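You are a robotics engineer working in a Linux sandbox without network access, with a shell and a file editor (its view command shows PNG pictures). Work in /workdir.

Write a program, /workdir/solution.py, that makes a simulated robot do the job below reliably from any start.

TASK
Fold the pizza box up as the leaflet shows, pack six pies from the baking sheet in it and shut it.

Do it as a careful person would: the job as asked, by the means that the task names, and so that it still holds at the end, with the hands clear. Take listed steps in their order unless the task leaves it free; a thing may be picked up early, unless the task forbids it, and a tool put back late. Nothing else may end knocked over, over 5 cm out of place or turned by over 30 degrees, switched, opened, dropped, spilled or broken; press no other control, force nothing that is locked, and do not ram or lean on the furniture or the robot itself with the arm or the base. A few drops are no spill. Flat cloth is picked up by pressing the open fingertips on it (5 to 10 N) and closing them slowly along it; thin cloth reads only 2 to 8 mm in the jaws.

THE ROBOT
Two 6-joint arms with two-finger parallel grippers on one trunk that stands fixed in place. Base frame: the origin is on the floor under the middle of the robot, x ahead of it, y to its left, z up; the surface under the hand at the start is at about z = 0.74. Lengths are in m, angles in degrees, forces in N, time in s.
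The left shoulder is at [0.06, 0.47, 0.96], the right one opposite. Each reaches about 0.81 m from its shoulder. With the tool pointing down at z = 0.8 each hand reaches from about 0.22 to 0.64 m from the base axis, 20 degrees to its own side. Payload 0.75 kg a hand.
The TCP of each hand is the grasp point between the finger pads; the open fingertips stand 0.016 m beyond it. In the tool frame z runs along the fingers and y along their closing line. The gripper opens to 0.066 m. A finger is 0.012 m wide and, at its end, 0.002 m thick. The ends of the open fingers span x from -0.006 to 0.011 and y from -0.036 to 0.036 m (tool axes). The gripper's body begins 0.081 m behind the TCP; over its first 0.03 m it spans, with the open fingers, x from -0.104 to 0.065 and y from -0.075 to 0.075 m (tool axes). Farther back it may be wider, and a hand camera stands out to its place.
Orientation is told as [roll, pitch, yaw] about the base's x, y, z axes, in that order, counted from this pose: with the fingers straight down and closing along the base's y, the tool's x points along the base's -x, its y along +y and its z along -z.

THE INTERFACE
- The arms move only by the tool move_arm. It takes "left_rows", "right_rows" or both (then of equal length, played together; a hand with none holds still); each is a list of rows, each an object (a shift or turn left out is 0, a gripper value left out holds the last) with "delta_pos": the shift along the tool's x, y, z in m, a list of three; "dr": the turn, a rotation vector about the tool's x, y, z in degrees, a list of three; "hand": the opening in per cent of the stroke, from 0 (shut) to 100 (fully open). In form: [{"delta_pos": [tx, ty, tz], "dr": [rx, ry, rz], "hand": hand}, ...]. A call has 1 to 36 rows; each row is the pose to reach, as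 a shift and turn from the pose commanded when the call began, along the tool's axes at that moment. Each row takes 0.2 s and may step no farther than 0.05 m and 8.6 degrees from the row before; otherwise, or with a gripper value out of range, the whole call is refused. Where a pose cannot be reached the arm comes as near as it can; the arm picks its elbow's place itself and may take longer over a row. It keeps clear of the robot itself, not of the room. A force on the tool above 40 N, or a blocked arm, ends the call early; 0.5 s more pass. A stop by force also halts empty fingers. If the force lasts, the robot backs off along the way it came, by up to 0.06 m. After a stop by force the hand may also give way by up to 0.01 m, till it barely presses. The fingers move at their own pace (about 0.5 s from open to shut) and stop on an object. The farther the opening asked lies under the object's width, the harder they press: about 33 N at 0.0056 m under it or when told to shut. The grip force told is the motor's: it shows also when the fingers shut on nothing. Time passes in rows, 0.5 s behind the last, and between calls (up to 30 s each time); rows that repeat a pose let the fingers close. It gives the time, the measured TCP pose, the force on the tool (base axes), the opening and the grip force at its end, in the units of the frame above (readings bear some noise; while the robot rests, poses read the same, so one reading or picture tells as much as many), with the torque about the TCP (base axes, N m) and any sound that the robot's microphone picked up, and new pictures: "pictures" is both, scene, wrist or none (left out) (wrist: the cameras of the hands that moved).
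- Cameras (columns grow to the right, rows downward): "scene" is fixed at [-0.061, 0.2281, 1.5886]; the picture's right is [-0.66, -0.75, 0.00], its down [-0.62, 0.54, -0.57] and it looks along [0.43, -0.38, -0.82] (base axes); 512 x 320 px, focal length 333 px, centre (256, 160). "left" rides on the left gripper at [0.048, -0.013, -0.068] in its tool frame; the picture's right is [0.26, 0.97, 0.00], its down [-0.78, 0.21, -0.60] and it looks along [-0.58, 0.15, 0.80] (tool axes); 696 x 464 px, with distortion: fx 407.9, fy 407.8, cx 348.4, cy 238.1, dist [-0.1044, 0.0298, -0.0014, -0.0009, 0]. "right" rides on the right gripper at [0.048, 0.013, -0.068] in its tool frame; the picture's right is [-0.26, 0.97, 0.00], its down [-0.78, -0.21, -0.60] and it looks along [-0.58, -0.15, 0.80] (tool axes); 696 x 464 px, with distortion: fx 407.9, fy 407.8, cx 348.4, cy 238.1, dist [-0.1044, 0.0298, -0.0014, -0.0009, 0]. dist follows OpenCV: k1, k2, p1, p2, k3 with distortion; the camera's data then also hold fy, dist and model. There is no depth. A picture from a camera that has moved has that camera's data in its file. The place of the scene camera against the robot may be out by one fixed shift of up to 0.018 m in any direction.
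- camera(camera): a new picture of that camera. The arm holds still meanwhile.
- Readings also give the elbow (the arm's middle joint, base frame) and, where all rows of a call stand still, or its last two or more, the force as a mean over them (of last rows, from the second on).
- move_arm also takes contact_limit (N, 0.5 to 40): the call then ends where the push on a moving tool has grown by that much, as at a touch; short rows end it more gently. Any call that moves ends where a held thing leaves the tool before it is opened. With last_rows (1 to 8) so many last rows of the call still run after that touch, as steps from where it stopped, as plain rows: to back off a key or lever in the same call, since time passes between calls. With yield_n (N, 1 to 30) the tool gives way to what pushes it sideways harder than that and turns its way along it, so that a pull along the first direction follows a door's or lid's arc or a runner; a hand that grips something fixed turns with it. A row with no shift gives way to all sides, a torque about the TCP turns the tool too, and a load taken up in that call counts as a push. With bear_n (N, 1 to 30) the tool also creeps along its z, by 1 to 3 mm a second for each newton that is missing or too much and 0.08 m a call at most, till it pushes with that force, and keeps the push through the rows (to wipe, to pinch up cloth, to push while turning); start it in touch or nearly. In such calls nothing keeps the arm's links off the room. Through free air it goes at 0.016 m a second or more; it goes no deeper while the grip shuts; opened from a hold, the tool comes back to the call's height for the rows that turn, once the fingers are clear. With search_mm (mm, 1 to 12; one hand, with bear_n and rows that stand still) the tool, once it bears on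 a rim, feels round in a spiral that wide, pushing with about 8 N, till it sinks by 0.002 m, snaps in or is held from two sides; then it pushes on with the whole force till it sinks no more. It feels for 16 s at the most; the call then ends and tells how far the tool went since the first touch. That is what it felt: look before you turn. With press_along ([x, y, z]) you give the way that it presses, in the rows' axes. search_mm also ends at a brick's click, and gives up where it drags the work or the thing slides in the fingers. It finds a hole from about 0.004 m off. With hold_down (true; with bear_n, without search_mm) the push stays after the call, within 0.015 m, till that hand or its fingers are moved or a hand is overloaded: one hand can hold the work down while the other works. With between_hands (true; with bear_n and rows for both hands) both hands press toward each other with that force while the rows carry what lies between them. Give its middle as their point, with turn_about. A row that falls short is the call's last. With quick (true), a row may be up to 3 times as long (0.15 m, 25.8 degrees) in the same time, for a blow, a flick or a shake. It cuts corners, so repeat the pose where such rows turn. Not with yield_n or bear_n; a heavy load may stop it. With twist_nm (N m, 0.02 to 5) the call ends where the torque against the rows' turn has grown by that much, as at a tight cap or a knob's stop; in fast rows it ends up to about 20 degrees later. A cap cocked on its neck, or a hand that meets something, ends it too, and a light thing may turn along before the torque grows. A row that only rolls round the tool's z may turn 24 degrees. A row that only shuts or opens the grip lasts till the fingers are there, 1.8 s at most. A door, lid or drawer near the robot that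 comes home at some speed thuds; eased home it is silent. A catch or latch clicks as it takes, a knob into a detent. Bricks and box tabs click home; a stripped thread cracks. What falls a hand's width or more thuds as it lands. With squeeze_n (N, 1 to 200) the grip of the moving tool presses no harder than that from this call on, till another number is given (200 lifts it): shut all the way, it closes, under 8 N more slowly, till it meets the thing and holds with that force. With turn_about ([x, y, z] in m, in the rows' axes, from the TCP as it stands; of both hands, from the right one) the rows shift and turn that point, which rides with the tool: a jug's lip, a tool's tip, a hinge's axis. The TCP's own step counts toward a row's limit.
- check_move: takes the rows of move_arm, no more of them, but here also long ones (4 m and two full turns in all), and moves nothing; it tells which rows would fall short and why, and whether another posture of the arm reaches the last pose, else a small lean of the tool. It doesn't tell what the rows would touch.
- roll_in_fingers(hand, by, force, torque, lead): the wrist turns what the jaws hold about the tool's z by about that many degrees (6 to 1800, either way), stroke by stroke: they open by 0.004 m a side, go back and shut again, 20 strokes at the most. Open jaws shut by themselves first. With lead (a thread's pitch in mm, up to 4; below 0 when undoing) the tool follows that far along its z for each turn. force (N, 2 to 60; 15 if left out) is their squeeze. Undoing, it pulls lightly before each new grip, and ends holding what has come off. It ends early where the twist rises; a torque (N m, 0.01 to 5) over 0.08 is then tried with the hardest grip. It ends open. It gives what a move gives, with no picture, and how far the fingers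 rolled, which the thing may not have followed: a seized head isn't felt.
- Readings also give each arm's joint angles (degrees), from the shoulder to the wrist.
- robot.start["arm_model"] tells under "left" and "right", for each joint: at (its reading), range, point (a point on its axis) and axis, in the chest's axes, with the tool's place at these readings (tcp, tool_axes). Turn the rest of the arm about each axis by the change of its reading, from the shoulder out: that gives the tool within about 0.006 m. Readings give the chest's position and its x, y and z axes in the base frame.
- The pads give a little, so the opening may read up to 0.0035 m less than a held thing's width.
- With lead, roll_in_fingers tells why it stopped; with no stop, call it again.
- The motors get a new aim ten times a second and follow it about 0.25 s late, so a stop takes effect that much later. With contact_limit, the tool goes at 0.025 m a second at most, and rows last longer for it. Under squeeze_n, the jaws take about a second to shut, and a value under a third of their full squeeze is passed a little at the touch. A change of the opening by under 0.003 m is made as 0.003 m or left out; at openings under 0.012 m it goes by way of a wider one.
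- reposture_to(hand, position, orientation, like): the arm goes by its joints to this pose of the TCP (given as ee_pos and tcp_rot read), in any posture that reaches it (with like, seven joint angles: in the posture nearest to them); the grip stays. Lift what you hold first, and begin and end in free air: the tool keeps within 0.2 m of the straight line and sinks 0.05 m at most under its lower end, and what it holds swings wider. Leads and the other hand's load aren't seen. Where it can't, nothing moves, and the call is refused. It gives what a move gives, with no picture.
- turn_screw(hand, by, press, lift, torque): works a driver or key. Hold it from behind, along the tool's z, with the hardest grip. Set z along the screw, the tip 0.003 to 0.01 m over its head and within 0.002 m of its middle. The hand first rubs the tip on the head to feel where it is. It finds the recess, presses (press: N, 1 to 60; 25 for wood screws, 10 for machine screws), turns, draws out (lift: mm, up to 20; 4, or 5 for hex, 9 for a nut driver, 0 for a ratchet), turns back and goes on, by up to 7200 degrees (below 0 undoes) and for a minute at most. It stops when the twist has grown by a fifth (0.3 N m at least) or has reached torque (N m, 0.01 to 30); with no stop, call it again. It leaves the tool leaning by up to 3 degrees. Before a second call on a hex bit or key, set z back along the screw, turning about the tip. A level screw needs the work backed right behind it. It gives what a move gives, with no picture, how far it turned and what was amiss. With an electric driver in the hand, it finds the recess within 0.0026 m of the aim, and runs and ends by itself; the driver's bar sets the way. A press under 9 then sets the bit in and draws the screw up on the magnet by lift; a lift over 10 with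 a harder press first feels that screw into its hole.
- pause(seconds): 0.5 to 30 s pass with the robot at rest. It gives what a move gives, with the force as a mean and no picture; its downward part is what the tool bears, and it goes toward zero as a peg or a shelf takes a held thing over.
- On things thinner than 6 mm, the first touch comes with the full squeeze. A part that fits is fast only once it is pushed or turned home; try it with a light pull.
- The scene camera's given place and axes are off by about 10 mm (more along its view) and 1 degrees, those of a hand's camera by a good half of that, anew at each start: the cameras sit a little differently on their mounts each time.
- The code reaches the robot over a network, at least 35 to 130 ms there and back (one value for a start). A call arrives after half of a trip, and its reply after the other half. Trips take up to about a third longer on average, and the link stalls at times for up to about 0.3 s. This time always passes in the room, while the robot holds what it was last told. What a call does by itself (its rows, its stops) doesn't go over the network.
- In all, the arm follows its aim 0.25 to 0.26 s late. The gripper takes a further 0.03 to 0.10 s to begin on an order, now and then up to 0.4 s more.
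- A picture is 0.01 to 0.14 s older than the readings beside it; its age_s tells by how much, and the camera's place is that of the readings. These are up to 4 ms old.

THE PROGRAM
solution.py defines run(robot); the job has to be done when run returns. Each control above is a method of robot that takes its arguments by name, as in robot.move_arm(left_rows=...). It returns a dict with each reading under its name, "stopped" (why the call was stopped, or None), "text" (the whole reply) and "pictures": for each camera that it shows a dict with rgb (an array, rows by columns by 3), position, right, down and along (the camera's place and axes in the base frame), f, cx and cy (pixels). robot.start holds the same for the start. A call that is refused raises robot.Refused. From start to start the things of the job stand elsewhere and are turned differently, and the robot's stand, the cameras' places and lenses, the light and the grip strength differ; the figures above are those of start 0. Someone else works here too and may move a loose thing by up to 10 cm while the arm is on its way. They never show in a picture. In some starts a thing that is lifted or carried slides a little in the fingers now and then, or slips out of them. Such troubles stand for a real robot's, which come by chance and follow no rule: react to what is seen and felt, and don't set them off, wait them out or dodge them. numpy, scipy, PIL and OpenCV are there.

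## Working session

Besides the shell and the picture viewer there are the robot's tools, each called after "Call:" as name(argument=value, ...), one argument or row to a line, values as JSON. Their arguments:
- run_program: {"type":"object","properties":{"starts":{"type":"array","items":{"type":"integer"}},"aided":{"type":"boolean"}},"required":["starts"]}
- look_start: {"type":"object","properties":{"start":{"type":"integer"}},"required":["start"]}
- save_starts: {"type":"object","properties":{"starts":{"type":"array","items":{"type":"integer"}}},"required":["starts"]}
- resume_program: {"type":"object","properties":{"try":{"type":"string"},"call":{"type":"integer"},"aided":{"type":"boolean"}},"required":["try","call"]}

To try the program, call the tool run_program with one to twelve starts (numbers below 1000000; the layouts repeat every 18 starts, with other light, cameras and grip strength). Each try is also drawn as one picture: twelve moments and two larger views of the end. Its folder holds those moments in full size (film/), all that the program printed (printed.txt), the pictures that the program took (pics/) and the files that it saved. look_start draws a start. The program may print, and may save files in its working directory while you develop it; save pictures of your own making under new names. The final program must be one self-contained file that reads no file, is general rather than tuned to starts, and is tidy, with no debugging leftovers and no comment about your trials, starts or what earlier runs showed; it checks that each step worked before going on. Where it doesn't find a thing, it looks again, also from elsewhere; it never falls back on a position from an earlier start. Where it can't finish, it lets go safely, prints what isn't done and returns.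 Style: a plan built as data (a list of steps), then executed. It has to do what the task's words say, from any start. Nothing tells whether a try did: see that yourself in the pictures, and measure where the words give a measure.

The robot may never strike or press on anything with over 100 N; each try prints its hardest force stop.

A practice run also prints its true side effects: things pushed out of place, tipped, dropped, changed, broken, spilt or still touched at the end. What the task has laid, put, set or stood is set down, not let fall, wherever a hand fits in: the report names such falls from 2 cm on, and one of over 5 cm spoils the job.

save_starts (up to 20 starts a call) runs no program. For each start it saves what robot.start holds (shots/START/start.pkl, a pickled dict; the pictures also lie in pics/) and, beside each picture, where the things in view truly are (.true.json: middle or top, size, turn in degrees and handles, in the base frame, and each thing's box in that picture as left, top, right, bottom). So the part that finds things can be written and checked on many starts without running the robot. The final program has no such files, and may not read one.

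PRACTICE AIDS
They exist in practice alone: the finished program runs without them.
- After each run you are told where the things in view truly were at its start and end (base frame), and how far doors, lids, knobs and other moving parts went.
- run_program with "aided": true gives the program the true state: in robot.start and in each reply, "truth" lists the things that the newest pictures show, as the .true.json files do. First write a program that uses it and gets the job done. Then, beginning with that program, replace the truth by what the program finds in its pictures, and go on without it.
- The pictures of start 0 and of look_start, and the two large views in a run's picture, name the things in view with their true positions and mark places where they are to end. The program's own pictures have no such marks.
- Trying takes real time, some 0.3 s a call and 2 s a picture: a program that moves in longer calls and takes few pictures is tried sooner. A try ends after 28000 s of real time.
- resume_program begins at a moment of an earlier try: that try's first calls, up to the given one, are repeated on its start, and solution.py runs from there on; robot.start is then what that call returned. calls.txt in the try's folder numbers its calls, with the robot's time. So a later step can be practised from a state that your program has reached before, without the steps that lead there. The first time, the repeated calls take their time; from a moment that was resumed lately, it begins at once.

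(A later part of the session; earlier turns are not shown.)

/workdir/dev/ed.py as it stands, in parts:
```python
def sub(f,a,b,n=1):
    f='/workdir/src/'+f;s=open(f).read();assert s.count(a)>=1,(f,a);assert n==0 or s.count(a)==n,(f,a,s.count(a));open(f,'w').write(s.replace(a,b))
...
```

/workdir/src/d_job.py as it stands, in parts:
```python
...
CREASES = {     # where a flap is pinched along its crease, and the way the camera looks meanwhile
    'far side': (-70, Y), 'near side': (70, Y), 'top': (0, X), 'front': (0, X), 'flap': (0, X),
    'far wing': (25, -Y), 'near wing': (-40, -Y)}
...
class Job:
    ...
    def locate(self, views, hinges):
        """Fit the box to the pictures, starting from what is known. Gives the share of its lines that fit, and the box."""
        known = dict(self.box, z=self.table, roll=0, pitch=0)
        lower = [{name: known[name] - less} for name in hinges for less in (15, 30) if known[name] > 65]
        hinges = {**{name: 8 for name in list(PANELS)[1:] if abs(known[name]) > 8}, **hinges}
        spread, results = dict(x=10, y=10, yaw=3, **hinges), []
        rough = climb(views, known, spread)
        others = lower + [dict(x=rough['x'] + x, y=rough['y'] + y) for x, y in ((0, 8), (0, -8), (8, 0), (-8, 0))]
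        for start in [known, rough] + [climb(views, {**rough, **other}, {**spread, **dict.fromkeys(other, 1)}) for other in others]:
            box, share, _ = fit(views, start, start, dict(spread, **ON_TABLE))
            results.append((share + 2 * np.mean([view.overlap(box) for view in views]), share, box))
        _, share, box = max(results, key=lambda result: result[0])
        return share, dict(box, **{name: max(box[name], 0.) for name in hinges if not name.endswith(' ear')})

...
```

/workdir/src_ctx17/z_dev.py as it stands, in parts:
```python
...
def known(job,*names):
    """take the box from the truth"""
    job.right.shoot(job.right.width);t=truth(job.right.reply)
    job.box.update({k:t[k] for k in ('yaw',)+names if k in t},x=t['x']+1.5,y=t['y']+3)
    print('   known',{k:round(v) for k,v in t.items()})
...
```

```bash
cd /workdir; python3 - <<'E'
import sys; sys.path.insert(0,'dev')
from ed import *
sub('d_job.py',"for name in hinges for less in (15, 30) if known[name] > 65]","for name in hinges for less in (15, 30) if name in CREASES and known[name] > 65]")
E
grep -n -B3 '!!' /tmp/fk/out.txt | cut -c1-150 | head -40; grep '==' /tmp/fk/out.txt | cut -c1-60 | tr '\n' ';'; cat dev/fake.py | cut -c1-200 | tail -30
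```

```text
204-== fold_ear far back ear square @ 428 07:45
205-== fold_ear near back ear square @ 446 07:45
206-== raise_flap far wing 91 168 @ 463 07:45
207:!! jump right [ -9.   24.  125.5  35.5   8.2  46.1] [ -9.2  23.7 127.3  62.2   6.1  19.2]
208:!! jump right [ -9.2  23.7 127.3  62.2   6.1  19.2] [ -9.4  23.6 129.  100.2   6.1 -19.1]
209:!! jump right [ -9.4  23.6 129.  100.2   6.1 -19.1] [ -9.6  23.8 130.7 134.6   8.3 -53.7]
210:!! jump right [ -9.   25.9 126.4 141.3   8.  -59.6] [ -8.7  26.  123.7  93.2   4.3 -11.3]
211:!! jump right [ -8.7  26.  123.7  93.2   4.3 -11.3] [ -8.4  26.4 120.8  33.7   6.7  48.5]
212:!! jump right [ -9.1   2.1 134.2  32.6   7.9  49.5] [ -9.5   1.6 136.7  75.5   5.1   6.6]
213:!! jump right [ -9.5   1.6 136.7  75.5   5.1   6.6] [ -9.8   1.4 139.2 127.5   7.  -45.6]
214:!! jump right [ -9.8   2.3 140.1 134.6   7.1 -53. ] [ -9.4   2.5 137.5  81.6   4.4   0.2]
215:!! jump right [ -9.4   2.5 137.5  81.6   4.4   0.2] [ -9.    3.  134.9  31.3   7.2  50.6]
== survey @ 0 00:26;== move_box (368, -300, -2) (60, 45, 90) @ 0 00:26;== raise_flap far side 87 153 @ 10 00:26;== move_box (398, -320, 1) (23, 45, 10) @ 56 00:26;== raise_flap near side 87 153 @ 66 00:26;== fold_ear far back ear in @ 114 00:26;== fold_ear near back ear in @ 134 00:26;== fold_ear far front ear in @ 154 00:26;== fold_ear near front ear in @ 172 00:26;== move_box (398, -320, 1) (23, 45, 10) @ 190 00:26;== raise_flap top 65 120 @ 191 00:26;== close_front @ 235 00:26;== move_box (398, -320, 1) (23, 45, 10) @ 287 00:26;== raise_flap far wing 95 168 @ 295 00:26;== move_box (415, -320, 2) (23, 45, 10) @ 339 00:26;== raise_flap near wing 51 @ 347 00:26;== move_box (400, -235, 0) (23, 45, 10) @ 376 00:26;== raise_flap flap 97 173 @ 384 00:26;== fold_ear far back ear square @ 428 00:26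;== fold_ear near back ear square @ 446 00:26;== move_box (400, -235, 0) (23, 45, 10) @ 463 00:26;== raise_back @ 464 00:26;== pack @ 496 00:26;== move_box (400, -235, 0) (23, 45, 10) @ 496 00:26;== shut_lid @ 497 00:26;== press_lid @ 526 00:26;== end @ 593;== survey @ 0 02:22;== move_box (368, -300, -2) (60, 45, 90) @ 0 02:22;== raise_flap far side 87 153 @ 10 02:22;== move_box (398, -320, 1) (23, 45, 10) @ 56 02:22;== raise_flap near side 87 153 @ 66 02:22;== fold_ear far back ear in @ 114 02:22;== fold_ear near back ear in @ 134 02:22;== fold_ear far front ear in @ 154 02:22;== fold_ear near front ear in @ 172 02:22;== move_box (398, -320, 1) (23, 45, 10) @ 190 02:22;== raise_flap top 65 120 @ 191 02:22;== close_front @ 235 02:22;== move_box (398, -320, 1) (23, 45, 10) @ 287 02:22;== raise_flap far wing 95 168 @ 295 02:22;== move_box (415, -320, 2) (23, 45, 10) @ 339 02:22;== raise_flap near wing 51 @ 347 02:22;== move_box (400, -235, 0) (23, 45, 10) @ 376 02:22;== raise_flap flap 97 173 @ 384 02:22;== fold_ear far back ear square @ 428 02:22;== fold_ear near back ear square @ 446 02:22;== move_box (400, -235, 0) (23, 45, 10) @ 463 02:22;== raise_back @ 464 02:22;== pack @ 496 02:22;== move_box (400, -235, 0) (23, 45, 10) @ 496 02:22;== shut_lid @ 497 02:22;== press_lid @ 526 02:22;== end @ 593;== survey @ 0 02:22;== move_box (368, -300, -2) (60, 45, 90) @ 0 02:22;== raise_flap far side 87 153 @ 10 02:22;== move_box (398, -320, 1) (23, 45, 10) @ 56 02:22;== raise_flap near side 87 153 @ 66 02:22;== fold_ear far back ear in @ 114 02:22;== fold_ear near back ear in @ 134 02:22;== fold_ear far front ear in @ 154 02:23;== fold_ear near front ear in @ 172 02:23;== move_box (398, -320, 1) (23, 45, 10) @ 190 02:23;== raise_flap top 65 120 @ 191 02:23;== close_front @ 235 02:23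;== move_box (398, -320, 1) (23, 45, 10) @ 287 02:23;== raise_flap far wing 95 168 @ 295 02:23;== move_box (415, -320, 2) (23, 45, 10) @ 339 02:23;== raise_flap near wing 52 @ 347 02:23;== move_box (400, -235, 0) (23, 45, 10) @ 376 02:23;== raise_flap flap 97 173 @ 384 02:23;== fold_ear far back ear square @ 428 02:23;== fold_ear near back ear square @ 446 02:23;== move_box (400, -235, 0) (23, 45, 10) @ 463 02:23;== raise_back @ 464 02:23;== pack @ 496 02:23;== move_box (400, -235, 0) (23, 45, 10) @ 496 02:23;== shut_lid @ 497 02:23;== press_lid @ 526 02:23;== end @ 593;== survey @ 0 02:23;== move_box (368, -300, -2) (60, 45, 90) @ 0 02:23;== raise_flap far side 87 153 @ 10 02:23;== move_box (398, -320, 1) (23, 45, 10) @ 56 02:23;== raise_flap near side 87 153 @ 66 02:23;== fold_ear far back ear in @ 114 02:23;== fold_ear near back ear in @ 134 02:23;== fold_ear far front ear in @ 154 02:23;== fold_ear near front ear in @ 172 02:23;== move_box (398, -320, 1) (23, 45, 10) @ 190 02:23;== raise_flap top 65 120 @ 191 02:23;== close_front @ 235 02:23;== move_box (398, -320, 1) (23, 45, 10) @ 287 02:23;== raise_flap far wing 95 168 @ 295 02:23;== move_box (415, -320, 2) (23, 45, 10) @ 339 02:23;== raise_flap near wing 52 @ 347 02:23;== move_box (400, -235, 0) (23, 45, 10) @ 376 02:23;== raise_flap flap 97 173 @ 384 02:23;== fold_ear far back ear square @ 428 02:23;== fold_ear near back ear square @ 446 02:23;== move_box (400, -235, 0) (23, 45, 10) @ 463 02:23;== raise_back @ 464 02:23;== pack @ 496 02:23;== move_box (400, -235, 0) (23, 45, 10) @ 496 02:23;== shut_lid @ 497 02:23;== press_lid @ 526 02:23;== end @ 593;== survey @ 0 04:57;== move_box (368, -300, -2) (60, 45, 90) @ 0 04:57;== raise_flap far side 87 153 @ 10 04:57;== move_box (398, -320, 1) (23, 45, 10) @ 56 04:57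;== raise_flap near side 87 153 @ 66 04:57;== fold_ear far back ear in @ 114 04:57;== fold_ear near back ear in @ 134 04:57;== fold_ear far front ear in @ 154 04:57;== fold_ear near front ear in @ 172 04:57;== move_box (398, -320, 1) (23, 45, 10) @ 190 04:57;== raise_flap top 65 120 @ 191 04:57;== close_front @ 235 04:57;== move_box (398, -320, 1) (23, 45, 10) @ 287 04:57;== raise_flap far wing 95 168 @ 295 04:57;== move_box (415, -320, 2) (23, 45, 10) @ 339 04:57;== raise_flap near wing 55 @ 347 04:57;== move_box (400, -235, 0) (23, 45, 10) @ 376 04:57;== raise_flap flap 100 173 @ 384 04:57;== fold_ear far back ear square @ 428 04:57;== fold_ear near back ear square @ 446 04:57;== move_box (400, -235, 0) (23, 45, 10) @ 463 04:57;== raise_back @ 464 04:57;== pack @ 496 04:57;== move_box (400, -235, 0) (23, 45, 10) @ 496 04:57;== shut_lid @ 497 04:57;== press_lid @ 526 04:57;== end @ 593;== survey @ 0 07:44;== move_box (368, -300, -2) (60, 45, 90) @ 0 07:44;== raise_flap far side 89 153 @ 10 07:44;== move_box (398, -320, 1) (23, 45, 10) @ 56 07:44;== raise_flap near side 89 153 @ 66 07:44;== fold_ear far back ear in @ 114 07:45;== fold_ear near back ear in @ 134 07:45;== fold_ear far front ear in @ 154 07:45;== fold_ear near front ear in @ 172 07:45;== move_box (398, -320, 1) (23, 45, 10) @ 190 07:45;== raise_flap top 65 120 @ 191 07:45;== close_front @ 235 07:45;== move_box (398, -320, 1) (23, 45, 10) @ 287 07:45;== raise_flap far wing 95 168 @ 295 07:45;== move_box (415, -320, 2) (23, 45, 10) @ 339 07:45;== raise_flap near wing 55 @ 347 07:45;== move_box (400, -235, 0) (23, 45, 10) @ 376 07:45;== raise_flap flap 100 173 @ 384 07:45;== fold_ear far back ear square @ 428 07:45;== fold_ear near back ear square @ 446 07:45;== raise_flap far wing 91 168 @ 463 07:45;== raise_flap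 flap 97 173 @ 507 07:45;== move_box (400, -235, 0) (23, 45, 10) @ 555 07:45;== raise_back @ 556 07:45;== pack @ 589 07:45;== move_box (400, -235, 0) (23, 45, 10) @ 589 07:45;== shut_lid @ 590 07:45;== press_lid @ 619 07:45;== end @ 686;        s.start=pickle.load(open('/workdir/shots/0/start.pkl','rb'));s.A={k:Arm(s,k) for k in('left','right')};s.r=dict(s.start,truth=[]);s.low=[]
    def put(s,side,T,w=None):
        A=s.A[side];q=A.inverse(T@TIP,A.q)
        if apart(A.forward(q),T@TIP)[0]>1 or (q<A.range[:,0]).any() or (q>A.range[:,1]).any() or q[2]<15: print('!! reach',side,T[:3,3],q)
        if abs(q-A.q).max()>25 and w!='j': print('!! jump',side,A.q,q)
        A.q=q;s.r=dict(s.r);s.r[side+'_ee_pos']=T[:3,3]/1000;s.r[side+'_tcp_rot']=Rot.from_matrix((T@DOWN)[:3,:3]).as_euler('xyz',degrees=True);s.r[side+'_joint angles']=np.insert(q,2,0)
        if w is not None and w!='j': s.r[side+'_gripper_width']=max(w*.00066,.002)
    def move_arm(s,**a):
        for side in s.A:
            rows=a.get(side+'_rows',[]);assert len(rows)<=36;T=s.A[side].forward(s.A[side].q)@inv(TIP);P=np.eye(4)
            for r in rows:
                D=twist(np.r_[r['dr'],np.array(r['delta_pos'])*1000]);f,t=apart(P,D);assert f<50 and t<8.6,(f,t);P=D;s.put(side,T@D,r.get('hand'))
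        return s.r
    def reposture_to(s,hand,position,orientation,like):
        s.A[hand].q=np.array(like)[JOINTS];s.put(hand,pose(Rot.from_euler('xyz',orientation,degrees=True).as_matrix(),np.array(position)*1000)@DOWN,'j');return s.r
    def pause(s,seconds): return s.r
    def camera(s,camera): return s.r
def survey(s): s.box=flat_box(468,-177,12);s.table=740
class V_:
    overlap=lambda s,b:0
def look(s,place,hinges={}): s.right.swing(place());return V_()
Robot.text=''
Job.survey=survey;Job.look=look;show=show if len(sys.argv)>1 else lambda *a:0
Job.find_box=lambda s,h:0;Job.pack=lambda s:0;Job.lock_front=lambda s:s.box.update(front=90,top=81,lip=98);lidshow=lambda *a:0
def raise_flap(s,n,rest,a=0):
    s.inspect(n);s.box[n]=13;s.pry(n,0);s.box[n]=60
    if a>100: s.overbend(n,a)
    s.fetch_box()
Job.raise_flap=raise_flap
if __name__=='__main__': run(Robot())
```

```bash
cd /workdir; ls; grep -n "far wing" src/d_job.py
```

```text
build.sh
dev
exp
final.sh
pics
runs
shots
solution.py
src
src_ctx10
src_ctx11
src_ctx12
src_ctx13
src_ctx14
src_ctx15
src_ctx16
src_ctx17
start0
9:    'far wing': (25, -Y), 'near wing': (-40, -Y)}
12:    'far wing': (16.5, 9, -6), 'near wing': (16.5, 9, -6)}
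524:        self.box.update({'back': 87, 'lid': 83, 'flap': 92, 'near wing': 90, 'far wing': 90})
545:        for name in ('near wing', 'far wing', 'flap'):
717:    ('raise_flap', 'far wing', 95, 168),
724:    ('raise_flap', 'far wing', 91, 168),
```

```bash
cd /workdir; cat src/d_job.py
```

```text
# ------------------------------------------------------------------ the job

ON_TABLE = dict(z=1.5, roll=.3, pitch=.3)
BLANK_MIDDLE, BLANK_GYRATION = -90, 190     # of the flat card's area, along the box
CREASES = {     # where a flap is pinched along its crease, and the way the camera looks meanwhile
    'far side': (-70, Y), 'near side': (70, Y), 'top': (0, X), 'front': (0, X), 'flap': (0, X),
    'far wing': (25, -Y), 'near wing': (-40, -Y)}
PINCHES = {     # the force of that pinch, the pull inward, and how far the flap lags behind the hand
    'far side': (15, 7, -6), 'near side': (15, 7, -6), 'top': (5.5, 5, 8), 'front': (16, 5, 0), 'flap': (15, 7, -6),
    'far wing': (16.5, 9, -6), 'near wing': (16.5, 9, -6)}

ROLL = [    # the inner fingertip out from the front crease and its height, the opening, and the push
    [(-57, 57.5, 62, 3), (-57, 47, 63, 9), (-56, 39, 61, 9)],
    [(-56, 36, 48, 6), (-68, 28, 38, 5), (-64, 18, 31, 3)]]

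SWEEPS = {      # the resting fingertip's place; the jaws' bearing and opening going in and coming back; the ear's angle after it
    'in': ((88.5, 86), [(47, 66), (30, 52), (0, 34), (-43, 20), (-43, 8)], [(-10, 58)], 72),
    'square': ((45, 66), [(26, 66), (14, 48), (14, 36), (30, 22), (46, 20)], [(30, 24), (16, 46)], 90)}

LIFT = [    # angles of the back wall, the lid and its flap, and how long they are held
    (30, 0, 85, 0), (60, 0, 75, 0), (90, 6, 58, 10), (50, 20, 70, 0), (30, 63, 60, 8), (26, 24, 95, 0), (22, 20, 114, 1)]

SHUT = [    # angles of the back wall and the lid, the fingertip's place across and along the lid, and the hand's swing about it
    (15, 15, -70, 165, 0), (25, 22, -70, 165, 0), (40, 28, -75, 145, 0), (58, 40, -78, 100, 0), (68, 50, -78, 93, 0),
    (68, 50, -78, 93, 24), (68, 50, -37, 93, 24), (80, 52, -37, 95, 24), (91, 55, -38, 96, 24), (91, 55, -68, 96, 24)]
BEHIND_LID = hand_at(400, -560, 1050, -60)
HIGH_UP = [(340, -400, 1090, 90, 20), (280, -200, 1050, 0, 20)]

SLOTS = [(-57, -39), (57, -39), (0, -60), (57, 41), (-57, 41), (0, 19)]     # the pies' places in the box
RELAYS = [np.array([x, y]) for x in range(340, 450, 20) for y in range(-90, 60, 20)]
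PIE_VIEWS = [('left', (340, 260, 1090, -90, 20)), ('left', (280, 20, 1040, 0, 5)), ('left', (280, 260, 1090, -90, 5)),
             ('right', HIGH_UP[0]), ('right', HIGH_UP[1]), ('right', (280, -100, 1090, -45, 5))]
PIE_GRIP, PIE_SQUEEZE = 10, 4      # the fingertips' height above the table, and their force
TILTS = {'right': (0, 16, -14), 'left': (0, 12, 22, 30, 37, -12)}
PALM = [(x, s * y, -97) for x, y in ((61, 20), (25, 75), (-25, 75), (-108, 20)) for s in (1, -1)]
PLANK = [160, 833]                  # how far forward and how high the robot's body reaches


def astride(C, sign, inset, height, lean, width=STROKE):
    """The hand with one fingertip so far short of C's origin, and the other one out along C's x."""
    return C @ shift(-inset, 0, height) @ turn(Y, -lean) @ shift(width / 2) @ turn(Z, 90 * sign) @ DOWN


class Job:
    def __init__(self, robot):
        self.robot, self.left, self.right = robot, Arm(robot, 'left'), Arm(robot, 'right')
        self.box = self.table = self.station = self.play = self.grasp = None

    # -------------------------------------------------------------- looking

    def survey(self):
        """Find the blank, and with it how the arms and their cameras truly stand."""
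        self.left.swing(PARK['left'])
        for _ in range(3):
            series = []
            for arm in (self.right, self.left):
                series.append([])
                for place in SURVEY[arm.side]:
                    arm.swing(hand_at(*place))
                    series[-1].append(View(arm, arm.shoot()))
                arm.swing(ASIDE[arm.side])
            self.box = calibrate(series)
            if self.box:
                self.table = self.box['z']
                return
        raise Trouble('the blank was not found')

    def locate(self, views, hinges):
        """Fit the box to the pictures, starting from what is known. Gives the share of its lines that fit, and the box."""
        known = dict(self.box, z=self.table, roll=0, pitch=0)
        lower = [{name: known[name] - less} for name in hinges for less in (15, 30) if name in CREASES and known[name] > 65]
        hinges = {**{name: 8 for name in list(PANELS)[1:] if abs(known[name]) > 8}, **hinges}
        spread, results = dict(x=10, y=10, yaw=3, **hinges), []
        rough = climb(views, known, spread)
        others = lower + [dict(x=rough['x'] + x, y=rough['y'] + y) for x, y in ((0, 8), (0, -8), (8, 0), (-8, 0))]
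        for start in [known, rough] + [climb(views, {**rough, **other}, {**spread, **dict.fromkeys(other, 1)}) for other in others]:
            box, share, _ = fit(views, start, start, dict(spread, **ON_TABLE))
            results.append((share + 2 * np.mean([view.overlap(box) for view in views]), share, box))
        _, share, box = max(results, key=lambda result: result[0])
        return share, dict(box, **{name: max(box[name], 0.) for name in hinges if not name.endswith(' ear')})

    def look(self, place, hinges={}):
        """Bring the box's place and its angles up to date with a picture from place(), a pose that follows the box."""
        for sought in range(3):
            self.right.swing(place())
            view = View(self.right, self.right.shoot())
            share, box = self.locate([view], hinges)
            report(self, view, box, share, hinges)     # DEV
            if apart(box_pose(box), self.level())[0] < 20 and (share > .5 or sought):
                self.box = box
                return view
            if self.find_box(hinges) > .7 and sought:
                return view
        raise Trouble('the box is not found')

    def find_box(self, hinges):
        """Seek the box all round its last place, with pictures from high up. Gives the share of its lines that fit."""
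        views, known = [], dict(self.box, z=self.table, roll=0, pitch=0)
        for place in HIGH_UP:
            self.right.swing(hand_at(*place))
            views.append(View(self.right, self.right.shoot()))
        steps = np.arange(-125, 126, 25)
        starts = search(views[0], known, known['x'] + steps, known['y'] + steps, known['yaw'] + np.arange(-40, 41, 10))
        self.box = max((climb(views, start, dict(x=20, y=20, yaw=8, **hinges)) for start in starts),
                       key=lambda box: sum(view.overlap(box) for view in views))
        share, self.box = self.locate(views, hinges)
        report(self, views[-1], self.box, share, hinges)     # DEV
        return share

    def level(self):
        return box_pose(dict(self.box, z=self.table, roll=0, pitch=0))

    def overview(self, end, hinges={}):
        """Look along the box toward its front (end 1) or its back (-1)."""
        return self.look(lambda: self.level() @ hand_at(0, -20 * end, 165, 90 * end), hinges)

    def crease(self, name, along=0.):
        """A frame on the table under a crease of a panel lying flat: x points out over the flap."""
        panel = PANELS[name]
        F = frames(dict(self.box, z=self.table, roll=0, pitch=0))[panel.parent]
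        out = F[:3, :3] @ panel.out
        return shift(*carry(F, panel.middle + along * panel.axis - 1.5 * Z)) @ turn(Z, np.degrees(np.arctan2(out[1], out[0])))

    def edge(self, name):
        """How far out and how high the end of a flap stands from its crease."""
        if name == 'front':
            return self.profile(name, 'top', 1.5) + [1.5, -1.5]
        end = 'lip' if name == 'top' else name
        return self.profile(name, end, PANELS[end].length, 0) - [0, 1.5]

    def profile(self, crease, name, along, face=-1.5, **angles):
        """How far out from a crease and how high a point of a panel is, so far along its outer face."""
        panel, F = PANELS[name], frames(dict(self.box, z=self.table, roll=0, pitch=0, **angles))[name]
        return carry(inv(self.crease(crease)) @ F, panel.middle + panel.out * along + face * Z)[[0, 2]]

    # -------------------------------------------------------------- folding with one hand

    def over(self, name, height, lean=0., inset=7., width=STROKE):
        """The right hand open above a flap, one fingertip inside the crease; and which finger that is."""
        along, way = CREASES[name]
        C = self.crease(name, along)
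        sign = np.sign(C[:3, 1] @ box_pose(self.box)[:3, :3] @ way)
        return astride(C, sign, inset, height, lean, width), sign

    def inspect(self, name, most=180):
        """Measure a flap's angle, known to be that at the most; from well inside its crease if it stands steeply."""
        inset = 105 if self.box[name] > 65 and name != 'top' else 7
        self.look(lambda: self.over(name, 125, 0, inset)[0], {name: 4})
        self.box[name] = min(self.box[name], most)

    def bent(self, name, angle, held=False):
        """Note that a crease has been bent that far: it keeps about six tenths of it."""
        self.box[name] = max(self.box[name], .6 * angle - 9 * (not held))

    def pry(self, name, firmer):
        """Hold the card down inside the crease, pinch the flap's end lightly, and roll the hand over the fingertip."""
        arm, C, sign = self.right, self.crease(name), self.over(name, 0)[1]
        (out, high), axis, inward, start = self.edge(name), C[:3, 1], -C[:3, 0], self.box[name]
        low = high < 6 or start < 28 and name not in ('top', 'front')
        lean, roll = -1.7 * low, min(52, 86 - start)
        squeeze, pull, give = PINCHES[name]
        squeeze, pull = (squeeze + firmer * (pull > 5), pull) if start < 20 else (squeeze, 5)
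        clear = max(4 + np.hypot(out, high * low), self.profile(name, 'lip', 47)[0] - 3 if name == 'front' else 0)
        inset = min(12, STROKE - clear)
        width, shut = inset + clear, inset + out - 18
        arm.travel([self.over(name, height, lean, inset - aside, width)[0]
                    for height, aside in ((110, 5), (60, 5), (22, 2))], width)
        arm.settle(self.over(name, 6, lean, inset, width)[0], width, step=8, within=1.5)
        arm.press(21, 3 * inward)
        going = arm.bear(21, [(shift(*(clear - out) / 2 * min(t, 1) * inward), shut) for t in 2 * ramp(8)], 3 * inward, squeeze_n=5.5)
        show(self, name, 'close')     # DEV
        if going and low:       # down to the table, where the outer fingertip has the whole edge to hold
            dip = np.degrees(((arm.finger(-sign) - arm.finger(sign))[2] + 3.7) / arm.width)
            going = arm.bear(21, [(about(arm.finger(sign), axis, max(dip, 0)), None)] * 3, 5 * inward, squeeze_n=4)
        marks = [mark for mark in (0, 3, 6, 9, 12, 15, 19, 24, 30, 37, 44) if mark < roll - 3] + [roll]
        for before, after in zip(marks, marks[1:]):
            drag = .8 * inward * (pull > 5 and after < 35)
            if name == 'top':       # a hard pull would break the inner wall's crease instead
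                drag = 1.2 * inward * (before > 18)
                pull += np.clip(.6 * (5 + arm.force @ inward), -3, 1.5) * (before > 3 and start < 20)
            steps = [(shift(*drag * t) @ about(arm.finger(sign), axis, (before - after) * t), None) for t in ramp(2 + (after > 24))]
            limit = squeeze + 1.5 - 11.5 * np.sin(np.radians(before)) if before else 8.5     # leaning adds to the pinch
            if not (going and arm.bear(22, steps, pull * inward, squeeze_n=max(min(squeeze, limit), 5.5))):
                break
            if VERBOSE > 100: show(self, name, 'r')     # DEV
            if arm.width < shut + 2 and start < 12:
                self.box[name] = max(start, .6 * (start + before) - 9)
                break
            self.bent(name, start + after - give)
        else:
            arm.read(self.robot.pause(seconds=10))
            self.bent(name, start + roll - give, True)
        show(self, name, 'roll')     # DEV
        self.let_go(C, sign)

    def let_go(self, C, sign):
        """Open the jaws and right the hand while the flap springs back, then leave inward and upward."""
        arm = self.right
        lean = np.degrees(np.arcsin(arm.pose[:3, 2] @ C[:3, 0]))
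        arm.bear(10, [(shift(*-2 * sign * arm.pose[:3, 1]), arm.width + 3.5)] * 4)
        arm.pivot(10, sign, C[:3, 1], max(lean - 12, 0), min(arm.width + 26, STROKE))
        arm.ease([(shift(*(10 * Z - 3 * C[:3, 0]) * t), None) for t in ramp(3)])
        arm.rise(100)

    def overbend(self, name, goal):
        """Hold the card down well inside the crease, and push the flap over with the other finger."""
        arm, C, sign = self.right, self.crease(name), self.over(name, 0)[1]
        out, lean = self.edge(name)[0], 42
        inset = min(STROKE - out - 5, norm(self.edge(name)) * (.86 if name == 'top' else 1.06))
        width = min(inset + out + 8, STROKE)
        angle = min(goal, 105 + 60 * inset / norm(self.edge(name)))     # as far as the finger has a lever
        arm.travel([self.over(name, height, 0, inset, width)[0] for height in (100, 60, 22)], width)
        arm.settle(self.over(name, 6, 2, inset, width)[0], width, step=8)
        arm.press(17)
        show(self, name, 'press')     # DEV
        arm.pivot(17, sign, -C[:3, 1], 10, inset + 6)
        arm.pivot(17, sign, -C[:3, 1], lean - 12)
        show(self, name, 'lean')     # DEV
        for _ in range(5):
            out, _, high = carry(inv(C), arm.finger(-sign)) - 1.5 * Z
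            slant = np.radians(180 - min(angle + 8, goal) - 9 * (name == 'top'))
            gap = (out * np.sin(slant) + high * np.cos(slant) - 1.5) / np.sin(slant + np.radians(lean))
            if gap < 1.5 or arm.width < 9:
                break
            arm.pivot(17, sign, Z, 0, max(arm.width - np.clip(gap, 3.2, 13), 6))
            show(self, name, 'over')     # DEV
        arm.read(self.robot.pause(seconds=12))
        out, _, high = carry(inv(C), arm.finger(-sign)) - 1.5 * Z
        self.bent(name, np.degrees(np.arctan2(high, out)), True)
        arm.pivot(17, sign, Z, 0, inset + 12)
        arm.pivot(17, sign, C[:3, 1], lean - 8)
        show(self, name, 'back')     # DEV
        arm.ease([(shift(z=8 * t), None) for t in ramp(3)])
        arm.rise(90)

    def raise_flap(self, name, rest, goal=None):
        """Bend a flap up from flat, and on to the goal if there is one, till it springs back no farther than to rest."""
        bends, most = 0, 180
        for attempt in range(16):
            self.inspect(name, most)
            if self.box[name] > rest - 2 * max(bends - 1, 0):
                return
            if self.fetch_box():
                self.inspect(name, most)
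            if goal is None or self.box[name] < (47 if name == 'flap' else 41):
                self.pry(name, (0, 0, -1.5, 1.5)[attempt % 4])
            else:
                self.overbend(name, goal + 3 * max(bends - 1, 0))
                bends, most = bends + 1, self.box[name] + 3
        raise Trouble(f'the {name} does not stay up')

    def gripping(self, name, point, lift=0., way=Y):
< truncated lines 255-425 >
...e(T, 40, step=12)
        arm.travel([T] * 4, 0, squeeze_n=200)
        if not .8 < arm.width < 9:
            raise Trouble('the left hand has missed the near side')
        arm.press(17)
        print('   hold', tilt, carry(inv(B), arm.pose[:3, 3]), arm.width, arm.force)     # DEV

    def free_box(self):
        arm = self.left
        arm.bear(3, [STILL] * 5)
        back = -arm.pose[:3, 2]
        arm.ease([(shift(), 30)] * 3 + [(shift(*(back * 60 + Z * 40) * t), None) for t in ramp(4)])
        arm.rise(60)
        arm.swing(PARK['left'])

    def lift_lid(self):
        """Lift the lid by its flap, and bend first the back wall's crease and then the lid's."""
        arm, spot = self.right, (45, -372, 0)
        before = np.array([self.box['back'], self.box['lid'], 92.])
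        self.box['flap'] = 92
        above, T = (self.gripping('flap', spot, lift, X) for lift in (80, 0))
        arm.swing(above)
        arm.travel([above], 44)
        arm.settle(T, 44)
        arm.travel([T] * 6, 0, squeeze_n=14)
        held = inv(frames(self.box)['flap']) @ shift(*-2 * self.level()[:3, 1]) @ T
        for *angles, wait in LIFT:
            path = [dict(self.box, **dict(zip(('back', 'lid', 'flap'), before + (angles - before) * t))) for t in ramp(10)]
            if not arm.travel([frames(box)['flap'] @ held for box in path], step=12, angle=3) and arm.width < .8:
                break
            if wait:
                arm.read(self.robot.pause(seconds=wait))
            before = np.array(angles)
            lidshow(self, angles)     # DEV
        arm.travel([arm.goal] * 3, 32, squeeze_n=200)
        arm.travel([shift(z=10) @ arm.goal @ shift(z=-85)], step=10)
        arm.rise(90)
        self.box.update(back=19, lid=25, flap=100)
        lidshow(self, 'free')     # DEV

    def raise_back(self):
        """Break the creases of the back wall and of the lid, which then stays half open."""
        for _ in range(3):
            self.overview(-1)
            self.hold_box()
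            self.lift_lid()
            self.free_box()
            self.look_inside()
            if self.box['back'] > 11 and self.box['lid'] > 8:
                return
        raise Trouble('the back wall does not stay up')

    def look_inside(self):
        return self.look(lambda: self.level() @ hand_at(-80, 20, 220, 0, 10), {'back': 8, 'lid': 8})

    def on_lid(self, back, lid, x, along, swing):
        """The open hand with one fingertip on the lid's outside, swung about it so far toward the near wing."""
        F, lean = frames(dict(self.box, back=back, lid=lid))['lid'], np.clip(138 - back - lid, 4, 50)
        under = np.sin(np.radians(max(105 - back - lid - lean, 0))) * (203 - along)
        hand = self.level()[:3, :3] @ rot(X, lean) @ rot(-Y, .75 * swing) @ rot(Z, 90 - swing) @ DOWN[:3, :3]
        return pose(hand, carry(F, [x, -157.3 - along, -4 - under])) @ shift(y=STROKE / 2)

    def guide_lid(self, stops):
        """Take the fingertip on the lid through these stops. False where the lid jams."""
        arm, stops = self.right, np.array(stops, float)
        for before, after in zip(stops[[0, *range(len(stops) - 1)]], stops):
            path = [(self.on_lid(*before + (after - before) * t), STROKE, None) for t in ramp(6)]
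            free = arm.follow(path, step=10, angle=4, squeeze_n=200) and apart(arm.pose, path[-1][0])[0] < 17
            lidshow(self, after)     # DEV
            print('      lag', apart(arm.pose, path[-1][0])[0])     # DEV
            if not free:
                return False
        return True

    def lower_lid(self):
        """Press the lid straight down. False if it stops short."""
        arm = self.right
        arm.travel([shift(z=-40) @ arm.goal], step=5)
        for force in (4, 8):
            arm.bear(force, [STILL] * 6)
        lidshow(self, 'down')     # DEV
        height = arm.pose[2, 3] - self.table
        arm.ease([(shift(z=10 * t), None) for t in ramp(5)])
        arm.rise(100 if height < 70 else 15)
        return height < 70

    def shut_lid(self):
        """Bring the lid over with one fingertip, and fold the near wing in with the other finger as it comes to the wall."""
        arm, start = self.right, self.on_lid(*SHUT[0]) @ shift(z=-90)
        self.hold_box()
        for place in (PARK['right'], BEHIND_LID, start):
            arm.swing(place)
        over = self.guide_lid(SHUT)
        self.free_box()
        if not (over and self.lower_lid()):
            arm.swing(self.on_lid(*SHUT[5]))
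            self.guide_lid(SHUT[5::-1])
            arm.travel([start])
            raise Trouble('the lid does not go down')
        self.box.update({'back': 87, 'lid': 83, 'flap': 92, 'near wing': 90, 'far wing': 90})

    def press_lid(self):
        """Press the lid home at its front edge, and see that it stays there with its wings and flap inside."""
        arm, height = self.right, np.inf
        for _ in range(4):
            view = self.overview(1, {'lid': 8})
            if 40 < height < 51 and self.box['back'] + self.box['lid'] > 168:
                break
            spot = self.level() @ hand_at(0, 70, 0)
            arm.swing(shift(z=130) @ spot)
            arm.travel([shift(z=100) @ spot], 0)
            arm.travel([shift(z=58) @ spot], step=5)
            arm.press(6)
            height = arm.pose[2, 3] - self.table
            lidshow(self, 'press')     # DEV
            arm.ease([(shift(z=12 * t), None) for t in ramp(12)])
            arm.rise(70)
            self.box.update(back=90, lid=90)
        else:
            raise Trouble('the lid does not stay down')
        for name in ('near wing', 'far wing', 'flap'):
            print('   out?', name, view.overlap(dict(self.box, **{name: 15})) - view.overlap(self.box))     # DEV
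            if view.overlap(dict(self.box, **{name: 15})) > view.overlap(self.box) + .01:
                raise Trouble(f'the {name} is left outside')

    # -------------------------------------------------------------- the pies

    def stance(self, arm, spot, tilt, others=()):
        """A way for a hand that leans so far to hold a pie at a spot, clear of other pies and of the robot's body; or None."""
        bearing = np.degrees(np.arctan2(*(spot - arm.points[0, :2])[::-1]))
        for off in (0, 25, -25, 50, -50, 75, -75):
            T = hand_at(*spot, self.table + PIE_GRIP, bearing + off, -tilt)
            fingers = carry(T, [(0, 38, -12), (0, -38, -12)])[:, :2]
            clear = (norm(np.maximum(carry(T, PALM)[:, ::2] - PLANK, 0), axis=1).min() > 32
                     and all(norm(fingers - pie, axis=1).min() > 38 for pie in others if norm(pie - spot) > 30)
                     and not any(self.in_box(finger, 114) for finger in fingers))
            if clear and all(arm.reaches(shift(z=lift) @ T, 34) for lift in (0, 75)):
                return T

    def tilt_for(self, arm, spots, others=()):
        """The least lean with which a hand can carry a pie level between these spots, or None."""
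        return next((tilt for tilt in TILTS[arm.side]
                     if all(self.stance(arm, spot, tilt, others) is not None for spot in spots)), None)

    def in_box(self, spot, reach=100):
        return abs(carry(inv(self.level()), [*spot, 0])[:2]).max() < reach

    def find_pies(self, count):
        """Look from one place after another till so many pies have been seen outside the box."""
        pies = []
        for side, place in PIE_VIEWS:
            arm = getattr(self, side)
            arm.swing(hand_at(*place))
            for pie in View(arm, arm.shoot()).pies(self.table + PIE_TOP):
                if not self.in_box(pie) and all(norm(pie - other) > 35 for other in pies):
                    pies.append(pie)
            arm.swing(PARK[side])
            if len(pies) >= count:
                break
        pieshow(self, arm, pies)     # DEV
        return sorted(pies, key=lambda pie: norm(pie - self.right.points[0, :2]))

    def take_pie(self, arm, spot, tilt, others):
        """Lift the pie that lies at about that spot. False if it is not there or does not stay in the hand."""
        T = self.stance(arm, spot, tilt, others)
        arm.swing(shift(z=75) @ T)
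        for _ in range(3):
            arm.travel([shift(z=50) @ T], STROKE)
            seen = sorted(View(arm, arm.shoot()).pies(self.table + PIE_TOP), key=lambda pie: norm(pie - T[:2, 3]))
            pieshow(self, arm, seen[:1])     # DEV
            if not seen or norm(seen[0] - spot) > 16:
                return False
            off = seen[0] - T[:2, 3]
            T = shift(*off) @ T
            if norm(off) < 9:
                break
        arm.settle(shift(z=26) @ T, step=12)
        arm.settle(T, step=8)
        arm.nudge([(shift(), 0)] * 8, squeeze_n=PIE_SQUEEZE)
        pieshow(self, arm, 'grip')     # DEV
        self.grasp = arm.pose[2, 3] - self.table
        if arm.width > 30 and arm.travel([shift(z=45) @ T], step=12) and arm.width > 30:
            return True
        arm.rise(40, STROKE, squeeze_n=200)
        return False

    def put_pie(self, arm, T, over):
        """Carry the pie, so far above the table, to T, and set it down there. False if it is lost on the way."""
        low = shift(z=self.table + self.grasp + 1.5 - T[2, 3]) @ T
        here = shift(z=low[2, 3] + over - arm.goal[2, 3]) @ arm.goal
        held = (arm.travel([between(here, shift(z=over) @ low, .15), shift(z=over) @ low], step=20)
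                and arm.settle(shift(z=28) @ low, step=12) and arm.settle(low, step=8))
        pieshow(self, arm, 'put')     # DEV
        arm.nudge([(shift(), 59)] * 5, squeeze_n=200)
        arm.rise(80)
        return held

    def relay(self, pie, spots, others):
        """The left hand sets a pie where the right one reaches it. Gives that spot, or None."""
        for spot in spots:
            tilt = self.tilt_for(self.left, [pie, spot], others)
            if tilt is not None and self.tilt_for(self.right, [spot], others) is not None:
                self.right.swing(PARK['right'])
                done = (self.take_pie(self.left, pie, tilt, others)
                        and self.put_pie(self.left, self.stance(self.left, spot, tilt, others), 42))
                self.left.swing(PARK['left'])
                return spot if done else None
        raise Trouble('a pie is out of reach')

    def packed(self):
        """Where pies lie in the box, in its own frame."""
        pies = [pie for pie in self.look_inside().pies(self.table + PIE_TOP) if self.in_box(pie)]
        pieshow(self, self.right, pies)     # DEV
        return [carry(inv(self.level()), [*pie, 0])[:2] for pie in pies]

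    def free_slot(self, inside):
        """The next place in the box with room for a pie and the fingers; any other if a stray pie is in the way."""
        def room(slot):
            return min([1] + [max(norm((other - slot) / [52, 66]), abs(other - slot)[0] / 50) for other in inside])
        return max(SLOTS + [(x, y) for y in range(-60, 51, 10) for x in range(-63, 64, 9)], key=room)

    def pack(self):
        """Bring the pies into the box one by one, and count them there."""
        waiting, sheet, vacated = [], [], []
        for _ in range(18):
            inside = self.packed()
            if len(inside) >= 6:
                return
            if not waiting:
                self.right.swing(PARK['right'])
                waiting = self.find_pies(6 - len(inside))
                sheet += waiting
                vacated = [spot for spot in vacated if all(norm(spot - pie) > 70 for pie in waiting)]
                if not waiting:
                    continue
            pie = waiting.pop(0)
            if self.tilt_for(self.right, [pie], waiting) is None:
                room = lambda spot: min(norm(spot - sheet, axis=1).min() - 64, carry(inv(self.level()), [*spot, 0])[1] - 108)
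                pie = self.relay(pie, vacated + sorted(RELAYS, key=room, reverse=True), waiting)
            else:
                vacated.append(pie)
            slot = self.free_slot(inside)
            tilt = pie is not None and self.tilt_for(self.right, [pie], waiting)
            if pie is None or not (self.take_pie(self.right, pie, tilt, waiting)
                                   and self.put_pie(self.right, self.level() @ hand_at(*slot, 0, 0, -tilt), 68)):
                waiting = []
        raise Trouble('not all six pies are in the box')

    # -------------------------------------------------------------- the plan

    def withdraw(self):
        """Open both hands and take them up and out of the way."""
        for arm in (self.right, self.left):
            with suppress(Trouble, self.robot.Refused):
                if apart(arm.pose, PARK[arm.side])[0] > 40:
                    arm.nudge([(shift(), arm.width + 25)] * 3, squeeze_n=200)
                    arm.rise(np.clip(930 - arm.pose[2, 3], 1, 120))
                    arm.swing(PARK[arm.side])

    def do(self, step, *details):
        """Carry out a step; if it goes wrong, find the box anew and give it a second go."""
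        try:
            getattr(self, step)(*details)
        except (Trouble, self.robot.Refused) as trouble:
            print('   again:', trouble)     # DEV
            if self.box is None:
                raise
            self.withdraw()
            self.find_box({})
            if step != 'press_lid':
                self.fetch_box()
            getattr(self, step)(*details)


# Where the box stands for the work (x, y, yaw), and how far it may stray from there
FLAT, WALLS = ((368, -300, -2), (60, 45, 90)), ((398, -320, 1), (23, 45, 10))
WING, PACKING = ((415, -320, 2), (23, 45, 10)), ((400, -235, 0), (23, 45, 10))

PLAN = [
    ('survey',),
    ('move_box', *FLAT),
    ('raise_flap', 'far side', 89, 153),
    ('move_box', *WALLS),
    ('raise_flap', 'near side', 89, 153),
    ('fold_ear', 'far back ear', 'in'),
    ('fold_ear', 'near back ear', 'in'),
    ('fold_ear', 'far front ear', 'in'),
    ('fold_ear', 'near front ear', 'in'),
    ('move_box', *WALLS),
    ('raise_flap', 'top', 65, 120),
    ('close_front',),
    ('move_box', *WALLS),
    ('raise_flap', 'far wing', 95, 168),
    ('move_box', *WING),
    ('raise_flap', 'near wing', 55),
    ('move_box', *PACKING),
    ('raise_flap', 'flap', 100, 173),
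    ('fold_ear', 'far back ear', 'square'),
    ('fold_ear', 'near back ear', 'square'),
    ('raise_flap', 'far wing', 91, 168),
    ('raise_flap', 'flap', 97, 173),
    ('move_box', *PACKING),
    ('raise_back',),
    ('pack',),
    ('move_box', *PACKING),
    ('shut_lid',),
    ('press_lid',),
    ('withdraw',)]


def run(robot):
    job = Job(robot)
    for index, step in enumerate(PLAN):
        try:
            job.do(*step)
        except Exception as trouble:
            job.withdraw()
            print(f'Stopped: {trouble}. Not done:', ', '.join(' '.join(map(str, rest[:2])) for rest in PLAN[index:]))
            return
    print('The box is folded, packed and shut.')
```

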